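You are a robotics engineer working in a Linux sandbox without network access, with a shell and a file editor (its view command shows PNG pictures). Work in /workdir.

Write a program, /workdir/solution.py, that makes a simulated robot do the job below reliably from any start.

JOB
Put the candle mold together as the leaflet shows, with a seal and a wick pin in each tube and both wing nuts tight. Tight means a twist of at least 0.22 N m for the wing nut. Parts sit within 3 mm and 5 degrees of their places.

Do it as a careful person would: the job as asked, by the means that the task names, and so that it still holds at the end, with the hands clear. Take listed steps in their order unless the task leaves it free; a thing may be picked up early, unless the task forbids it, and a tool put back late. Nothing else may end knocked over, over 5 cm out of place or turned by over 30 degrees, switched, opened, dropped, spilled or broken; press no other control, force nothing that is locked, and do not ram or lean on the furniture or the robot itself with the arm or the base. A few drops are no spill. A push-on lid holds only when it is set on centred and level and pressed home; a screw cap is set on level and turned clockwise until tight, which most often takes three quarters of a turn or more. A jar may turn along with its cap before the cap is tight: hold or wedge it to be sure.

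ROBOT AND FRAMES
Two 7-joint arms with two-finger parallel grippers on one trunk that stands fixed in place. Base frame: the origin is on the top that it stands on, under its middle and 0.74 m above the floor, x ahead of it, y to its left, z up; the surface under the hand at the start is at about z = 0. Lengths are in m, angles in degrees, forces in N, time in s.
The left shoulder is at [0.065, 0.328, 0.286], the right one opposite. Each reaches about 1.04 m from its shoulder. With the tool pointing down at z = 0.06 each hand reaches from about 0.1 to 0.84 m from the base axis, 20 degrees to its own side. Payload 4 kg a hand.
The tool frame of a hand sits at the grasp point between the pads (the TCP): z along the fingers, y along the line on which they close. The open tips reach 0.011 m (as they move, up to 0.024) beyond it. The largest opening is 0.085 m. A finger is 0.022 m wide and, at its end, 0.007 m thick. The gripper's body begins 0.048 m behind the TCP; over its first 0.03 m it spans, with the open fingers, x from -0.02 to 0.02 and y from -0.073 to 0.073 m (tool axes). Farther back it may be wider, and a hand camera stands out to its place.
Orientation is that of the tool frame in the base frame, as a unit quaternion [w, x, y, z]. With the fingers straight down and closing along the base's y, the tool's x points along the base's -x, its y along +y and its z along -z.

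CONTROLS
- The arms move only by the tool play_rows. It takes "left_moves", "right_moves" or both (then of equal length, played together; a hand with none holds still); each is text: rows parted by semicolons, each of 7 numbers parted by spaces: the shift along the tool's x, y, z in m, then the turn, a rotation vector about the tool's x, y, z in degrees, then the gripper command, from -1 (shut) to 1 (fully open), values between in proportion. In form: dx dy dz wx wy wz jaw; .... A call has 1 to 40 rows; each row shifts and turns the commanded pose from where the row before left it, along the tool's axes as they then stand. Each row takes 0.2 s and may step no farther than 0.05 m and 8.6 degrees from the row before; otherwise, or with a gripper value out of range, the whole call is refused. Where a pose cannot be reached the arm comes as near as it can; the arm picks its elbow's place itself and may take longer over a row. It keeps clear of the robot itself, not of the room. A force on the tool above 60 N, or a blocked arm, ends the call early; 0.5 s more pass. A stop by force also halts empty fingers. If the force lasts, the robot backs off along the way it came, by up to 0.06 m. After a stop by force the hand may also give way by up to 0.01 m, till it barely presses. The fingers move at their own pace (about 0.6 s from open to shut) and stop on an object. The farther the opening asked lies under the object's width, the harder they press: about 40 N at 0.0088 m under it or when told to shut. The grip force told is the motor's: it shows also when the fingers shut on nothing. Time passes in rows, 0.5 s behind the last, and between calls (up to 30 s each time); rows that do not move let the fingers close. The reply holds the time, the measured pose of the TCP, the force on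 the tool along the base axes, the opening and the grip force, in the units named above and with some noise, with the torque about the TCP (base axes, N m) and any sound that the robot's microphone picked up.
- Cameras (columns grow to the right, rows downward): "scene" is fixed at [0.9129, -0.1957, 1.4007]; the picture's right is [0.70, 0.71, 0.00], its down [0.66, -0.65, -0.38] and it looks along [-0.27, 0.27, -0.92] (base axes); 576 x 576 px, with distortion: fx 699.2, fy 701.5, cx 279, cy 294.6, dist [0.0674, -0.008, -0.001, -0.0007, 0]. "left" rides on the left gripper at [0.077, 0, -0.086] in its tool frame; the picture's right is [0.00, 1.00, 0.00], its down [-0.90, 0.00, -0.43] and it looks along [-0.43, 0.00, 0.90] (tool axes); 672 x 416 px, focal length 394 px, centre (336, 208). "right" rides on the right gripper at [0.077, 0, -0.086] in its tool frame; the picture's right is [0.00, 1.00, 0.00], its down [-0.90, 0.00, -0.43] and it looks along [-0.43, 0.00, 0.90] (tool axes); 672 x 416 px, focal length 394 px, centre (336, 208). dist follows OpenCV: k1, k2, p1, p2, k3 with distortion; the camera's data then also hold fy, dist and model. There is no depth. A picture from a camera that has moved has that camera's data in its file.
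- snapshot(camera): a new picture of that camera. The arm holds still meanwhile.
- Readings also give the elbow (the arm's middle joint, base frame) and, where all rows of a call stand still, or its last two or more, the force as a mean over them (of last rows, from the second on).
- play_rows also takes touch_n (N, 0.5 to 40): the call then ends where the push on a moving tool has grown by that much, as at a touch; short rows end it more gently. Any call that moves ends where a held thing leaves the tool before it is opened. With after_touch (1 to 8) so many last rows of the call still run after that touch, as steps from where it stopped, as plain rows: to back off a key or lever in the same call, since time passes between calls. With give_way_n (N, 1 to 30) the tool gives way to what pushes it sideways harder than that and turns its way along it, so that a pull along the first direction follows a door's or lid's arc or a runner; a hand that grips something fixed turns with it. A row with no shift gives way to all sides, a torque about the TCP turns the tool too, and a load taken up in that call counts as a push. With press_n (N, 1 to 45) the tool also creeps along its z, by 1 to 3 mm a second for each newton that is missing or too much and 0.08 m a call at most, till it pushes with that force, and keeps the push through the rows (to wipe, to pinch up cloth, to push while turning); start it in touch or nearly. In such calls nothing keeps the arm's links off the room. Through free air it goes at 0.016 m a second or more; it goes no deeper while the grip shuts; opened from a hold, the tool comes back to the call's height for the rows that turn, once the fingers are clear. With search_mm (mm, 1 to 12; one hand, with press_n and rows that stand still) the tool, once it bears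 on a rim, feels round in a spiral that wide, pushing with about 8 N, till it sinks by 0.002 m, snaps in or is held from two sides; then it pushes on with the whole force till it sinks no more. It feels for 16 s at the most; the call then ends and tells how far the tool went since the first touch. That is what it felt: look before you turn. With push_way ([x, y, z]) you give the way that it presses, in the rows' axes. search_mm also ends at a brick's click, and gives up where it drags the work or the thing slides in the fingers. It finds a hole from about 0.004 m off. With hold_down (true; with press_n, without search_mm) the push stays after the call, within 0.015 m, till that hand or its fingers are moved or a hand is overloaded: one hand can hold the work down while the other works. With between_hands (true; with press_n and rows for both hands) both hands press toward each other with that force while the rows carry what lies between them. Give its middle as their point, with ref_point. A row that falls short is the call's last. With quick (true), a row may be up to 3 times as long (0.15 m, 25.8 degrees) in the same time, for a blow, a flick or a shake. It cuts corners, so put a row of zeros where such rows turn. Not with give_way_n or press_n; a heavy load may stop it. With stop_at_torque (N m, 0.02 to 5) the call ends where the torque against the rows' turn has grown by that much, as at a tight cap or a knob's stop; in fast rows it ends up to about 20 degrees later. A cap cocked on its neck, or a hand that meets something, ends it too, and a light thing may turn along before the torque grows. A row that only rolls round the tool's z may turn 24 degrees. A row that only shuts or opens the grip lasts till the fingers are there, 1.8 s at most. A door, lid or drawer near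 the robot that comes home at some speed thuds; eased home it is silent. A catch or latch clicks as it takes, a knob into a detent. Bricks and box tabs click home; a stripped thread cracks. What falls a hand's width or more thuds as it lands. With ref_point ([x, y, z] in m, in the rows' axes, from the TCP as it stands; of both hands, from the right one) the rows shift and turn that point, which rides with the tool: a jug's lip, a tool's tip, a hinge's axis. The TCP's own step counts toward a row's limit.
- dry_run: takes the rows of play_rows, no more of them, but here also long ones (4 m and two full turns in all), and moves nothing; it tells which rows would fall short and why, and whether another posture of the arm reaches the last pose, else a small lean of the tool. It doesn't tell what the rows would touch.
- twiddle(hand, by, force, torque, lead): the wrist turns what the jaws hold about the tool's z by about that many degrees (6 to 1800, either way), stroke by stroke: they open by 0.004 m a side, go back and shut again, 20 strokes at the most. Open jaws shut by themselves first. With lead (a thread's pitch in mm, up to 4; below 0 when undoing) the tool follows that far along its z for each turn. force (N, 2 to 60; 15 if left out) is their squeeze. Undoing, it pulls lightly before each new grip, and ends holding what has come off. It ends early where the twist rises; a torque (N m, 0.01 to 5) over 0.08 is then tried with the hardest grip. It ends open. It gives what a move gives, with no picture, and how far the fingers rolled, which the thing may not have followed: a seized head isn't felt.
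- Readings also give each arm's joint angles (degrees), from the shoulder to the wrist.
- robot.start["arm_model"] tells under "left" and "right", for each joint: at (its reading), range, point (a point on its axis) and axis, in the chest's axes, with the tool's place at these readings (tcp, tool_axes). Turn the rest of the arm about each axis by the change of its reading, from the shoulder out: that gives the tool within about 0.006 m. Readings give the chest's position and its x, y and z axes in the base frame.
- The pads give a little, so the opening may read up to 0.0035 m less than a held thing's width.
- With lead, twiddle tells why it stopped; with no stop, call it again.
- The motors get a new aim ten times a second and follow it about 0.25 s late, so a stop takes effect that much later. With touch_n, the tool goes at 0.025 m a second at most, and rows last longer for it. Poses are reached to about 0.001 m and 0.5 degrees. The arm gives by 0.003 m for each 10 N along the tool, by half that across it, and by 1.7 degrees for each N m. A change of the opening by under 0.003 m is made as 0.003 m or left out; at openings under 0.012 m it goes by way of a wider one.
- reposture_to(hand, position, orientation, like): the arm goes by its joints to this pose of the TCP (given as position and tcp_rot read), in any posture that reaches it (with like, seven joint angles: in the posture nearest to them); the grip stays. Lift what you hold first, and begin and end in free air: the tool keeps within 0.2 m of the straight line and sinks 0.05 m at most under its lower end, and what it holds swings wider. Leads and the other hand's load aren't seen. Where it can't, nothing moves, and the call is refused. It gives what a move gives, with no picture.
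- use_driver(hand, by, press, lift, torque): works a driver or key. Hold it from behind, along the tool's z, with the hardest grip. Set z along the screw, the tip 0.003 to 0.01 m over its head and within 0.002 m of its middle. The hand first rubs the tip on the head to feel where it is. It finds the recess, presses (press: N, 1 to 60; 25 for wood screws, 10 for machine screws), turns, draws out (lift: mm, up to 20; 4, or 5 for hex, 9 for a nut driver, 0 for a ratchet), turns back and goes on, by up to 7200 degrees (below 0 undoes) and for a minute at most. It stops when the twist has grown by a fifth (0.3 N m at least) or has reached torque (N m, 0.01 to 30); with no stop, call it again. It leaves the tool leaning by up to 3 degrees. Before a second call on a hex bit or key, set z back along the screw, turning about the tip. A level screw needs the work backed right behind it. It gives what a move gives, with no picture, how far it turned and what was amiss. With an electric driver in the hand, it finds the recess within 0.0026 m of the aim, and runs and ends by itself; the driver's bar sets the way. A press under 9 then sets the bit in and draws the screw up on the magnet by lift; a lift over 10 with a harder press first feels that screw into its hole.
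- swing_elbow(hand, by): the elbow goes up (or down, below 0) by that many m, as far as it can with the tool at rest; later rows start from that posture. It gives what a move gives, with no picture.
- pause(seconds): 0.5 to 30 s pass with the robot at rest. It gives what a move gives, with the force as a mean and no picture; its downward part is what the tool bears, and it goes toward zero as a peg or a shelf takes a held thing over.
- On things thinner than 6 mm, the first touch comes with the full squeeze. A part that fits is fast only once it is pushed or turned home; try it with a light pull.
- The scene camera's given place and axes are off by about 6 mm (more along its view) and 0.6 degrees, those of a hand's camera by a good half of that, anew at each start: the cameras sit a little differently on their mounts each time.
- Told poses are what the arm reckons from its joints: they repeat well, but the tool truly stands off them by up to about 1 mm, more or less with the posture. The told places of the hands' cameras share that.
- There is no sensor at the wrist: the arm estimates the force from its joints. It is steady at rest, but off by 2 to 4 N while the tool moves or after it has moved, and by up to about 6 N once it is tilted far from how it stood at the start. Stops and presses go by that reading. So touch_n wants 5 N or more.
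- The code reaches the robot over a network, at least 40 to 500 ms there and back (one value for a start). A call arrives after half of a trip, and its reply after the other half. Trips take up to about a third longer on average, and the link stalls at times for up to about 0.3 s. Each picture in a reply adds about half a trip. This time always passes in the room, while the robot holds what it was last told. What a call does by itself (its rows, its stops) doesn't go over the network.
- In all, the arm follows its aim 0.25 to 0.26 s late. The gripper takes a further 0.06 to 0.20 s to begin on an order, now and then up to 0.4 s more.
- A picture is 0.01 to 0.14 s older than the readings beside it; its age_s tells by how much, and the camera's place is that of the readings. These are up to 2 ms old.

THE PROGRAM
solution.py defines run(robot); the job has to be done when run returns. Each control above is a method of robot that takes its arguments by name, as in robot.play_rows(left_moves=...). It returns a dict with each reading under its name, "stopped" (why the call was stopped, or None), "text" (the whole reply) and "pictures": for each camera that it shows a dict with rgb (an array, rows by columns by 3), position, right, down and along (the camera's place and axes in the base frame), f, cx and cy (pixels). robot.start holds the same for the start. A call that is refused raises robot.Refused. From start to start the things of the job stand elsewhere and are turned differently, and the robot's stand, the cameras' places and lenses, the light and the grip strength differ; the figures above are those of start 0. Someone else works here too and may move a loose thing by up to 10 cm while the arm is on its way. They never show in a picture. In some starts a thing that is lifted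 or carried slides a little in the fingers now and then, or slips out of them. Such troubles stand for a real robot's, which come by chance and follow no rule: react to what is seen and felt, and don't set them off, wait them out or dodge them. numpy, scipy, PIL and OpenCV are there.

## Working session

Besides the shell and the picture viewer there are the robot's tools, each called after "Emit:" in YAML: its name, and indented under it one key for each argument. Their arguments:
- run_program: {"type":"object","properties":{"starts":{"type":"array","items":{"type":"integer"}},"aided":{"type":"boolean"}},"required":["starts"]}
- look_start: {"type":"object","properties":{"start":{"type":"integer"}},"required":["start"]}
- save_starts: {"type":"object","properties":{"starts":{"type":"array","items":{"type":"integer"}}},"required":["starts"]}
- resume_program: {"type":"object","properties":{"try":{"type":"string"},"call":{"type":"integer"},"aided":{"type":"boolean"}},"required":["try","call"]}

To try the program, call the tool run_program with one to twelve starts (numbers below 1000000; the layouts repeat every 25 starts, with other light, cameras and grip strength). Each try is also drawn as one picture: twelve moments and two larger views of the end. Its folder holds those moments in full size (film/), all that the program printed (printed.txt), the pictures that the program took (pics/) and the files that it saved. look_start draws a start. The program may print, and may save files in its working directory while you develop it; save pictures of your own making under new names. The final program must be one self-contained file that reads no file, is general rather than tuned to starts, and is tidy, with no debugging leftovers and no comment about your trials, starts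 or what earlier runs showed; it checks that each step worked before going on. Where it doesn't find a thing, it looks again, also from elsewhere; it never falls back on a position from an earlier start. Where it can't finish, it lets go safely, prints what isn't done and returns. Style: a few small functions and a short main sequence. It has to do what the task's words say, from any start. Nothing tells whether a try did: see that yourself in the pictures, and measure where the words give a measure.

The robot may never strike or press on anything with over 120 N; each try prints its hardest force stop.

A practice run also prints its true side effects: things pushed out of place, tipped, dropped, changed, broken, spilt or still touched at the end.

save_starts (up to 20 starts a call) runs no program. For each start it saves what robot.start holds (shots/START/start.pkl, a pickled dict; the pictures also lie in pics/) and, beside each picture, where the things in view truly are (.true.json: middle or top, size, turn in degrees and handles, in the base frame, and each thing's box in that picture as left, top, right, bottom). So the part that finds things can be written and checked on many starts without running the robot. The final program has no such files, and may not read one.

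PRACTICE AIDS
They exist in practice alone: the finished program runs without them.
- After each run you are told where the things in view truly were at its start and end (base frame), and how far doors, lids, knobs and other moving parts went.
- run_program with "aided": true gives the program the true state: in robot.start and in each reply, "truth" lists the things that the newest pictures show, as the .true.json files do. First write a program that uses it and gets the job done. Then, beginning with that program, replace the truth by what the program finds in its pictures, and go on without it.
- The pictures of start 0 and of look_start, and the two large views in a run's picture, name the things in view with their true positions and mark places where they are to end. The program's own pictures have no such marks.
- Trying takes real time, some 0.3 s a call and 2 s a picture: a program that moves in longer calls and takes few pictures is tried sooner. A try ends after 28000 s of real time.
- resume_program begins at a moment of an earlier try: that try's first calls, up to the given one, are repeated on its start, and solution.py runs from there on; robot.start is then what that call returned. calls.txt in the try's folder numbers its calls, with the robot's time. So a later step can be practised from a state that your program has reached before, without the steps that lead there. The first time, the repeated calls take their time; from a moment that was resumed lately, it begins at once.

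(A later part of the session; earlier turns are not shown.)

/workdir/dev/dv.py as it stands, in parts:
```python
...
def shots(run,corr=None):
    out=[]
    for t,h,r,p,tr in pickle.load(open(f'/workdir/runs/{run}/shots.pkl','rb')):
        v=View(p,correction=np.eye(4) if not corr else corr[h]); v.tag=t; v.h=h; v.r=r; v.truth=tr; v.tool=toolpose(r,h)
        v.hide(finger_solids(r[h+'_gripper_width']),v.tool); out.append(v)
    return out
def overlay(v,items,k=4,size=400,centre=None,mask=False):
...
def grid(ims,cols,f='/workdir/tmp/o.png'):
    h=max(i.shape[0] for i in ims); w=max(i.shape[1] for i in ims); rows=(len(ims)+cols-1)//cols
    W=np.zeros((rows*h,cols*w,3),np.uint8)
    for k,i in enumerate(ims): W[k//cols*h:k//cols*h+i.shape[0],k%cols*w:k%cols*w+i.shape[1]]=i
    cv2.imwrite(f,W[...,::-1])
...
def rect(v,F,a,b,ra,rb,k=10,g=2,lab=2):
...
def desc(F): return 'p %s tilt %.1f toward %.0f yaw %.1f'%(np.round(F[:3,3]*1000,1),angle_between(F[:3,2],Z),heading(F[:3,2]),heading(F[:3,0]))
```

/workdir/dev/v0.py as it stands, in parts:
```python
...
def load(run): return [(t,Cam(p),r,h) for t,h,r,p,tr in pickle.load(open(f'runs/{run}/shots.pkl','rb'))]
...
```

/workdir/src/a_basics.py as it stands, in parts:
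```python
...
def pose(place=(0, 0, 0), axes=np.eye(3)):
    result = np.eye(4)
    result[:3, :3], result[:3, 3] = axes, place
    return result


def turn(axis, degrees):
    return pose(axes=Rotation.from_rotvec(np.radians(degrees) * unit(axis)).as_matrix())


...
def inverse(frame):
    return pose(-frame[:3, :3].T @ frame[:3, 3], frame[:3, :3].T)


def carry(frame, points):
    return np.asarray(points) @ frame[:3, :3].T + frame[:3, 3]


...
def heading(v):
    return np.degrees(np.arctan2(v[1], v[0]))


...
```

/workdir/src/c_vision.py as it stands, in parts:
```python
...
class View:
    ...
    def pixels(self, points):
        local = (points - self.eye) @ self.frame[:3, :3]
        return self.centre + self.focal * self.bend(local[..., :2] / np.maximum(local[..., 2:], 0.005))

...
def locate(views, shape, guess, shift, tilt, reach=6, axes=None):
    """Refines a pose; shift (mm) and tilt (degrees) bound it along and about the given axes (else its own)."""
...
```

View /workdir/tmp/o.png

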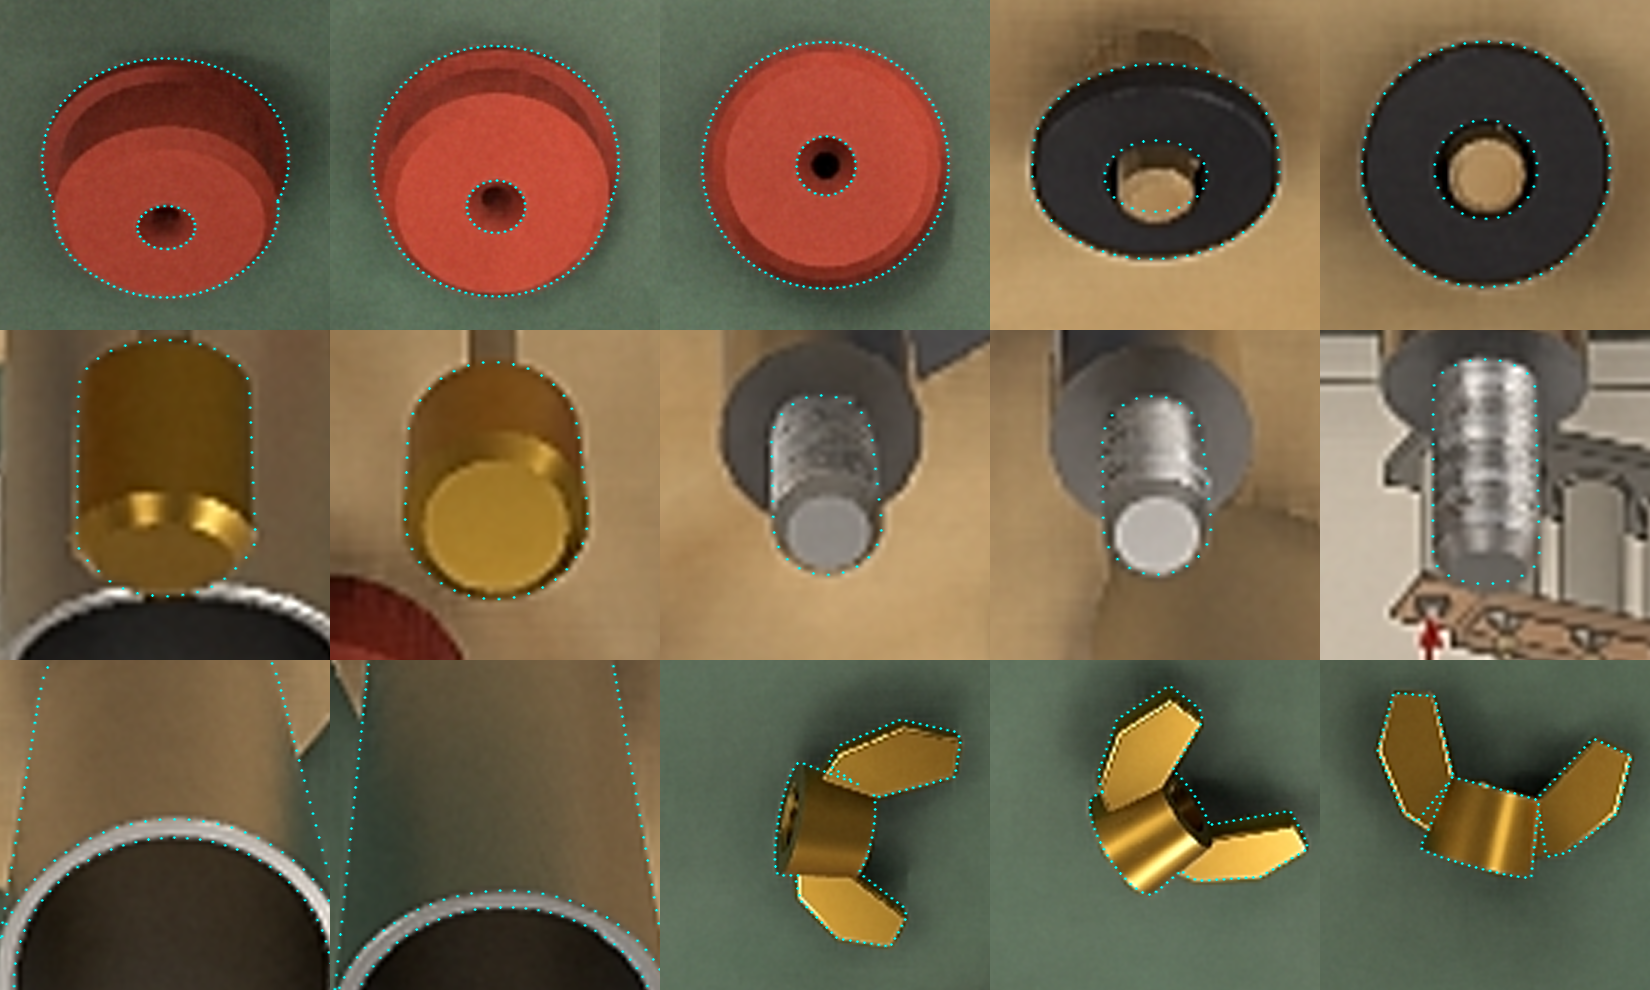

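```bash
cd /workdir; cat > tmp/a.py <<'E'
import sys; sys.path.insert(0,'dev')
from dv import *
corr=pickle.load(open('tmp/corr0.pkl','rb'))
S=shots('008_start0',corr); T=lambda t:[v for v in S if v.tag==t]
B0=pose([.5108,.1921,.009])@turn(Z,52.25)
F=pose([.2856,-.2049,.0088])@turn(Z,174.9)@turn(X,98.2)
V=T('nut')
ims=[rect(v,F@pose([0,.0014,0]),X,-Z,(-21,21),(-25,4),12) for v in (V[2],V[3],V[4])]
print(F[:3,1])
P,s=locate(T('pan'),PAN,pose([.602,.121,.017])@turn(Z,52),4,(0,0,2)); print(desc(P),s,desc(inverse(B0)@P))
ims+=[overlay(T('pan')[1],[(PAN,P)],k=3,size=(504,350),centre=T('pan')[1].pixels(carry(P,[.11,0,0]))),overlay(T('pan')[2],[(PAN,P)],k=2,size=(504,350),centre=T('pan')[2].pixels(carry(P,[.02,0,0]))),overlay(T('base')[2],[(BASE,B0)],k=3,size=(504,350),centre=T('base')[2].pixels(carry(B0,[.1,0,0])))]
grid(ims,3)
for s in sorted(int(x) for x in os.listdir('shots')):
    th={}
    for c in ['scene','left','right']:
        for t in json.load(open(f'shots/{s}/pics/000_{c}.true.json'))['things']: th[(t['name'],tuple(t['centre']))]=t
    W=np.array(sorted(k[1] for k in th if k[0]=='fiber washer'))
    if s==0: 
        for k in sorted(th):
            if k[0] in('fiber washer','wick pin'): print(k[0],carry(inverse(B0),k[1]))
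    if len(W)<2: continue
    Fr=pose([*W.mean(0)[:2],0])@turn(Z,heading(W[1]-W[0]))@pose([0,.112,0])
    print(s,'base',np.round(Fr[:2,3],3),round(heading(Fr[:3,0])),' '.join('%s(%d,%d)'%(k[0].split()[-1][0].upper() if k[0]!='candle mold leaflet' else 'LEAF',*np.round(carry(inverse(Fr),k[1])[:2]*1000)) for k in sorted(th) if k[0] not in('fiber washer','wick pin')))
E
python3 tmp/a.py
```

```text
[0.0127 0.1421 0.9898]
p [601.9 121.4  17.5] tilt 0.0 toward 165 yaw 52.2 0.9451220751929018 p [  -0.1 -115.3    8.5] tilt 0.0 toward 113 yaw -0.0
fiber washer [-0.36   -0.0906  0.012 ]
fiber washer [ 0.3607 -0.0903  0.012 ]
wick pin [-0.2945 -0.0576  0.068 ]
wick pin [-0.2129 -0.0551  0.068 ]
wick pin [ 0.2163 -0.0541  0.068 ]
wick pin [ 0.2947 -0.0541  0.068 ]
0 base [0.494 0.206] 52 T(-377,47) T(-215,8) T(362,-29) T(446,32) P(-1,-137) S(-282,-9) S(-262,-131) S(325,99) S(97,-250) N(-443,-81)
1 base [0.431 0.146] 54 T(-467,16) T(-214,8) T(391,64) T(299,-190) P(1,-137) S(-292,21) S(-292,-136) S(122,-210) S(369,-268) N(-352,50)
2 base [0.476 0.097] 34 T(-374,59) T(-462,-191) T(218,-6) T(274,73) P(20,-150) S(-345,-182) S(-263,-152) S(170,-219) S(360,36) N(-454,-35)
3 base [0.457 0.175] 47 T(-273,55) T(-240,-130) T(-24,-241) T(295,-126) P(0,-137) S(-382,-19) S(-356,-174) S(139,-223) S(289,-232) N(-436,-105)
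4 base [0.474 0.099] 36 T(-306,49) T(-424,-239) T(319,157) T(339,59) P(0,-137) S(-296,-153) S(-226,-146) S(97,-246) S(414,-66) N(-406,-65)
5 base [0.456 0.138] 46 T(-461,30) T(-310,-125) T(338,55) T(430,-99) P(0,-136) S(-295,-15) S(-37,-245) S(412,-169) N(-324,53) N(245,-239)
6 base [0.452 0.132] 39 T(-357,21) T(-271,29) T(56,-255) T(366,-249) P(0,-137) S(-295,-153) S(-215,-152) S(-29,-218) S(288,-140) N(-422,-4)
7 base [0.42  0.087] 34 B(0,-22) T(-475,-59) T(-216,8) T(348,86) T(442,20) P(-1,-137) S(-360,-185) S(-224,-188) S(170,-252) S(298,-169) N(342,-237)
8 base [0.401 0.082] 38 T(-337,7) T(-215,8) T(-12,-257) T(192,-239) P(0,-137) S(-464,-45) S(-239,-128) S(228,-135) S(421,-95) N(-261,68)
9 base [0.416 0.078] 81 T(-479,39) T(-275,18) T(146,-264) T(234,-254) P(0,-136) S(326,79) S(394,37) S(-441,-136) S(-298,-187) N(-345,18)
11 base [0.497 0.203] 49 T(-368,65) T(-442,-219) T(354,19) T(425,-57) P(0,-137) S(-295,-152) S(-223,-146) S(-128,-250) S(371,-249) N(-392,-40)
13 base [0.454 0.177] 52 T(-231,61) T(-252,-16) T(339,82) T(245,-238) P(0,-137) S(-394,41) S(-395,-46) S(43,-261) S(395,-185) N(-327,-170)
14 base [0.455 0.155] 48 T(-303,-17) T(-279,-155) T(267,81) T(333,-256) P(0,-136) S(-407,53) S(-326,68) S(-43,-233) S(246,2) N(-365,-186) N(387,-52)
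15 base [0.39  0.114] 44 T(-295,8) T(-221,-13) T(283,149) T(221,55) P(13,-150) S(-421,31) S(-429,-50) S(272,-210) S(349,-235) N(-292,-155)
16 base [0.426 0.073] 76 T(-430,-182) T(-212,-169) T(32,-244) T(251,-237) P(5,-127) S(-388,7) S(-292,-138) S(261,-6) S(103,-243) N(-447,-39)
17 base [0.45  0.144] 43 T(-460,-3) T(-280,-18) T(330,157) T(451,-18) P(0,-137) S(-361,-165) S(-215,-152) S(371,46) S(281,-131) N(-269,-129)
18 base [0.459 0.226] 51 T(-254,21) T(-396,-170) T(301,53) T(114,-277) P(0,-137) S(-459,-66) S(-380,-13) S(197,-201) S(331,-189) N(-263,-29) N(277,-230)
19 base [0.422 0.134] 54 T(-223,-20) T(-287,-162) T(383,61) T(430,-115) P(9,-146) S(-410,48) S(-318,52) S(239,-169) S(235,-253) N(-312,-14)
22 base [0.443 0.131] 48 T(-309,-7) T(-214,-17) T(106,-238) T(307,-189) P(0,-137) S(-296,-134) S(-230,-173) S(263,70) S(430,39) N(-399,8) N(422,-188)
24 base [0.388 0.1  ] 41 T(-478,-32) T(-216,-18) T(89,-245) T(276,-128) P(0,-137) S(-367,65) S(-270,-189) S(411,27) S(274,-267) N(-407,-80)
```

View /workdir/tmp/o.png

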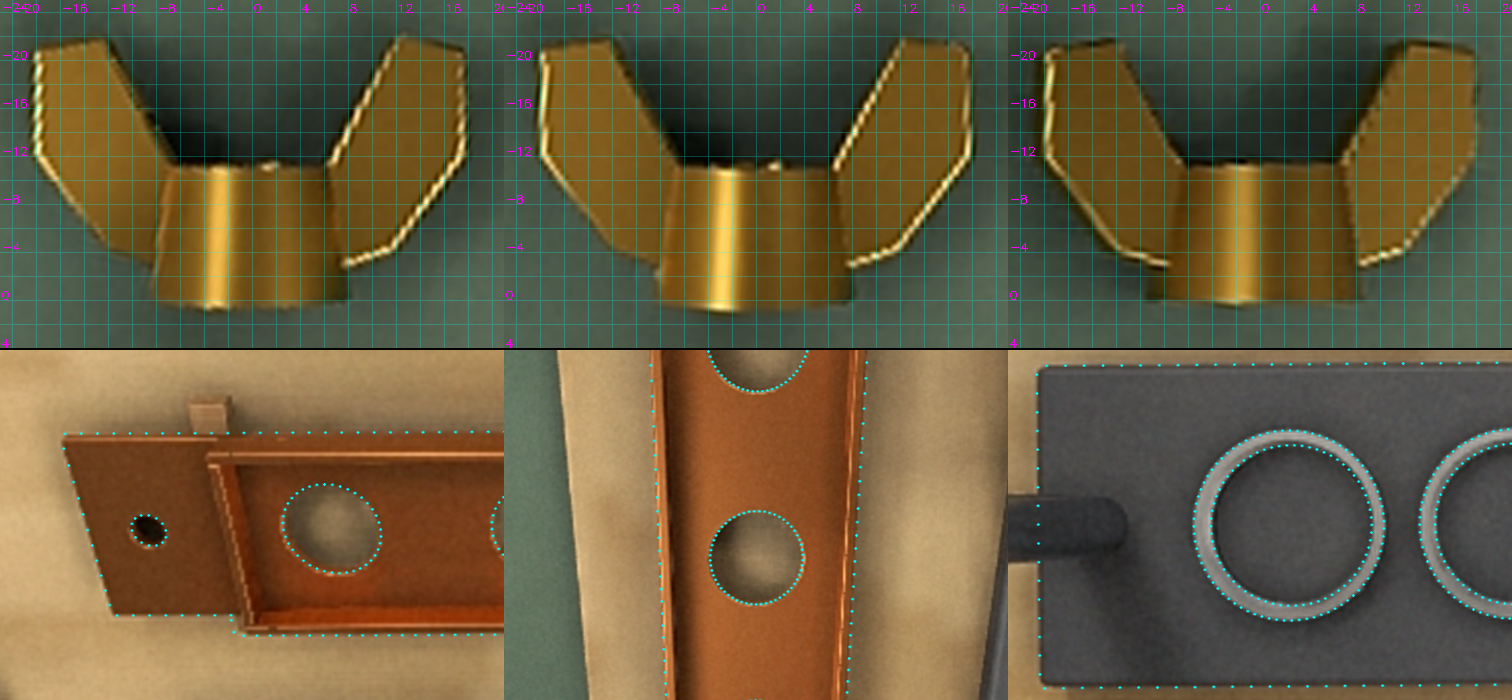

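```bash
cd /workdir && ls -la . src dev tmp runs | head -100 && cat src/a_basics.py src/b_shapes.py
```

```text
.:
total 44
drwxr-xr-x  9 agent agent 4096 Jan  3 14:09 .
drwxr-xr-x 22 root  root  4096 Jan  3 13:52 ..
drwxr-xr-x  2 agent agent 4096 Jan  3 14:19 dev
drwxr-xr-x  2 agent agent 4096 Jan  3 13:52 pics
drwxr-xr-x  8 agent agent 4096 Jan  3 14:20 runs
drwxr-xr-x 25 agent agent 4096 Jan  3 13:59 shots
-rw-r--r--  1 agent agent 7186 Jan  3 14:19 solution.py
drwxr-xr-x  2 agent agent 4096 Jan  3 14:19 src
drwxr-xr-x  3 agent agent 4096 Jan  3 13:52 start0
drwxr-xr-x  2 agent agent 4096 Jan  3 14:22 tmp

dev:
total 24
drwxr-xr-x 2 agent agent 4096 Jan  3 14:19 .
drwxr-xr-x 9 agent agent 4096 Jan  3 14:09 ..
-rw-r--r-- 1 agent agent 2884 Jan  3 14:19 dv.py
-rw-r--r-- 1 agent agent 2703 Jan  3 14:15 v0.py
-rw-r--r-- 1 agent agent 2077 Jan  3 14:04 x0.py
-rw-r--r-- 1 agent agent 3334 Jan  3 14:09 x1.py

runs:
total 32
drwxr-xr-x 8 agent agent 4096 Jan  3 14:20 .
drwxr-xr-x 9 agent agent 4096 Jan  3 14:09 ..
drwxr-xr-x 3 agent agent 4096 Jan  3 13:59 003_start4
drwxr-xr-x 4 agent agent 4096 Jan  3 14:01 004_start0
drwxr-xr-x 4 agent agent 4096 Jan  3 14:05 005_start0
drwxr-xr-x 4 agent agent 4096 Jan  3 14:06 006_start0
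drwxr-xr-x 4 agent agent 4096 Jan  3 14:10 007_start0
drwxr-xr-x 4 agent agent 4096 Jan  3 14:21 008_start0

src:
total 28
drwxr-xr-x 2 agent agent 4096 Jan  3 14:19 .
drwxr-xr-x 9 agent agent 4096 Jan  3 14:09 ..
-rw-r--r-- 1 agent agent 2218 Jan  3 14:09 a_basics.py
-rw-r--r-- 1 agent agent 3363 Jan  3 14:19 b_shapes.py
-rw-r--r-- 1 agent agent 9909 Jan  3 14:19 c_vision.py

tmp:
total 15320
drwxr-xr-x 2 agent agent    4096 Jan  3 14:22 .
drwxr-xr-x 9 agent agent    4096 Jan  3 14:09 ..
-rw-r--r-- 1 agent agent    1577 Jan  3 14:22 a.py
-rw-r--r-- 1 agent agent 1027343 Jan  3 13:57 board.png
-rw-r--r-- 1 agent agent     457 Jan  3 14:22 corr0.pkl
-rw-r--r-- 1 agent agent  959314 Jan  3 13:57 leaf.png
-rw-r--r-- 1 agent agent 2844397 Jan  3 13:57 m0.png
-rw-r--r-- 1 agent agent 2832760 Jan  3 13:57 m1.png
-rw-r--r-- 1 agent agent 2845873 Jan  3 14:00 m2.png
-rw-r--r-- 1 agent agent 2319225 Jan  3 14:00 m3.png
-rw-r--r-- 1 agent agent     958 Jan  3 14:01 mont.py
-rw-r--r-- 1 agent agent 1204846 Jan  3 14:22 o.png
-rw-r--r-- 1 agent agent 1609338 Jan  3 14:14 o2.png
-rw-r--r-- 1 agent agent     958 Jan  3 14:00 tab.py
-rw-r--r-- 1 agent agent     272 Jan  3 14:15 x005.npy
"""Puts the candle mold together: seals, wick pins, tubes, pan, washers, wing nuts."""
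from dataclasses import dataclass, field

import cv2
import numpy as np
from scipy.spatial.transform import Rotation

MM = 0.001
X, Y, Z = np.eye(3)


class Trouble(Exception):
    """A step did not go as it should."""


# ---------------------------------------------------------------- poses (4 x 4, base frame)

def unit(v):
    return v / max(np.linalg.norm(v), 1e-12)


def pose(place=(0, 0, 0), axes=np.eye(3)):
    result = np.eye(4)
    result[:3, :3], result[:3, 3] = axes, place
    return result


def turn(axis, degrees):
    return pose(axes=Rotation.from_rotvec(np.radians(degrees) * unit(axis)).as_matrix())


def nudge(step):
    """The pose given by a shift (m) and a rotation vector (radians)."""
    return pose(step[:3], cv2.Rodrigues(np.asarray(step[3:6], float))[0])


def inverse(frame):
    return pose(-frame[:3, :3].T @ frame[:3, 3], frame[:3, :3].T)


def carry(frame, points):
    return np.asarray(points) @ frame[:3, :3].T + frame[:3, 3]


def shifted(frame, by):
    return pose(by) @ frame


def turned(frame, axis, degrees, about):
    return pose(about) @ turn(axis, degrees) @ pose(-np.asarray(about)) @ frame


def rotation_between(a, b):
    """The rotation vector (degrees, in a's axes) that takes a's axes to b's."""
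    return Rotation.from_matrix(a[:3, :3].T @ b[:3, :3]).as_rotvec(degrees=True)


def angle_between(a, b):
    return np.degrees(np.arccos(np.clip(unit(a) @ unit(b), -1, 1)))


def aligning(a, b):
    """The shortest rotation that takes direction a to direction b."""
    axis = np.cross(a, b)
    return turn(axis if np.linalg.norm(axis) > 1e-9 else np.cross(a, [0.6, 0.8, 0.1]), angle_between(a, b))


def heading(v):
    return np.degrees(np.arctan2(v[1], v[0]))


def wrapped(degrees):
    return (degrees + 180) % 360 - 180


def apart(a, b):
    """Distance between two places as seen from above."""
    return np.hypot(a[0] - b[0], a[1] - b[1])


def tool_pose(place, camera_side, lean=0.0):
    """Fingers down, the camera toward the given heading, the fingers leant toward the camera."""
    return pose(place) @ turn(Z, camera_side) @ turn(X, 180) @ turn(Y, lean)


# ---------------------------------------------------------------- the kit and the gripper (mm)

def lathe(*profile, at=(0, 0), steps=40):
    """A convex round solid from (radius, height) pairs."""
    a = np.linspace(0, 2 * np.pi, steps, endpoint=False)
    return MM * np.vstack([np.c_[at[0] + r * np.cos(a), at[1] + r * np.sin(a), np.full(steps, z)] for r, z in profile])


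def block(xs, ys, zs):
    return MM * np.array([(x, y, z) for x in xs for y in ys for z in zs], float)


@dataclass(eq=False)
class Shape:
    """Convex solids and sharp circles (x, y, z, radius, facing, +1 for a hole); z is up when in place."""
    name: str
    colour: str
    solids: list
    circles: list = field(default_factory=list)
    trim: list = field(default_factory=list)

    def __post_init__(self):
        self.corners = np.vstack(self.solids + self.trim)
        self.height = self.corners[:, 2].max()
        self.middle = Z * self.height / 2


CUPS = (-87, -29, 29, 87)
POSTS = (-138, 138)
WING = ((7.0, 2.0), (13.5, 5.0), (18.0, 15.0), (17.0, 21.0), (13.0, 22.0), (6.5, 12.0))

BASE = Shape("base", "dark", [block((-154.6, 154.6), (-42.3, 42.3), (0.5, 12))],
             [(x, 0, z, r, 1, hole) for x in CUPS for z, r, hole in ((18.7, 24.4, -1), (16.5, 20.8, 1))])
STUD = Shape("stud", "steel", [lathe((4, 3), (4, 17), (3, 18))])
SEAL = Shape("seal", "red", [lathe((20, 0), (20, 3)), lathe((17.5, 3), (17.5, 14), (15.5, 17))],
             [(0, 0, 17, 4.5, 1, 1)])
PIN = Shape("wick pin", "brass", [lathe((6.5, 120), (6.5, 134.8), (5.3, 136))], trim=[lathe((1, 0), (2, 3), (2, 120))])
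TUBE = Shape("tube", "steel", [lathe((20, 0), (20, 100))],
             [(0, 0, z, r, way, hole) for z, way in ((0, -1), (100, 1)) for r, hole in ((20, -1), (17.8, 1))])
PAN = Shape("pan", "copper", [block((-155, 155), (-27, 27), (0, 3)), block((-116, 116), (-27, 27), (0, 15))],
            [(x, 0, 3, 13.5, 1, 1) for x in CUPS] + [(x, 0, 3, 4.7, 1, 1) for x in POSTS])
WASHER = Shape("washer", "dark", [lathe((12, 0), (12, 4))], [(0, 0, 4, 4.5, 1, 1), (0, 0, 0, 4.5, -1, 1)])
NUT = Shape("wing nut", "brass", [lathe((8.5, 0), (7, 12))] +
            [MM * np.array([(side * s, y, z) for s, z in WING for y in (-1.5, 1.5)]) for side in (-1, 1)])


def tip_reach(opening):
    """How far the finger tips stand beyond the TCP at this opening."""
    return np.sqrt(0.05715 ** 2 - (opening / 2 - 0.005) ** 2) - 0.0325


def finger_solids(opening):
    """The fingers and their links in the tool frame."""
    g, tip = opening / 2 / MM, tip_reach(opening) / MM
    elbow_y, elbow_z = 61 + 0.22 * g, -62 - 0.6 * g
    solids = []
    for s in (-1, 1):
        solids += [block((-11, 11), (s * g, s * (g + 7.5)), (tip - 38, tip)),
                   block((-11, 11), (s * (g + 7), s * (g + 14)), (tip - 45, tip - 6)),
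                   np.vstack([block((-14, 14), (s * (g + 2), s * (g + 16)), (tip - 38,)),
                              block((-14, 14), (s * (g + 2), s * (g + 32)), (tip - 44, tip - 52))]),
                   np.vstack([block((-14, 14), (s * (g + 20), s * (g + 32)), (tip - 46,)),
                              block((-14, 14), (s * (elbow_y - 14), s * elbow_y), (elbow_z,))]),
                   np.vstack([block((-19, 19), (s * (g + 2), s * (g + 14)), (tip - 42,)),
                              block((-19, 19), (s * 7, s * 19), (-73,))])]
    return solids
```

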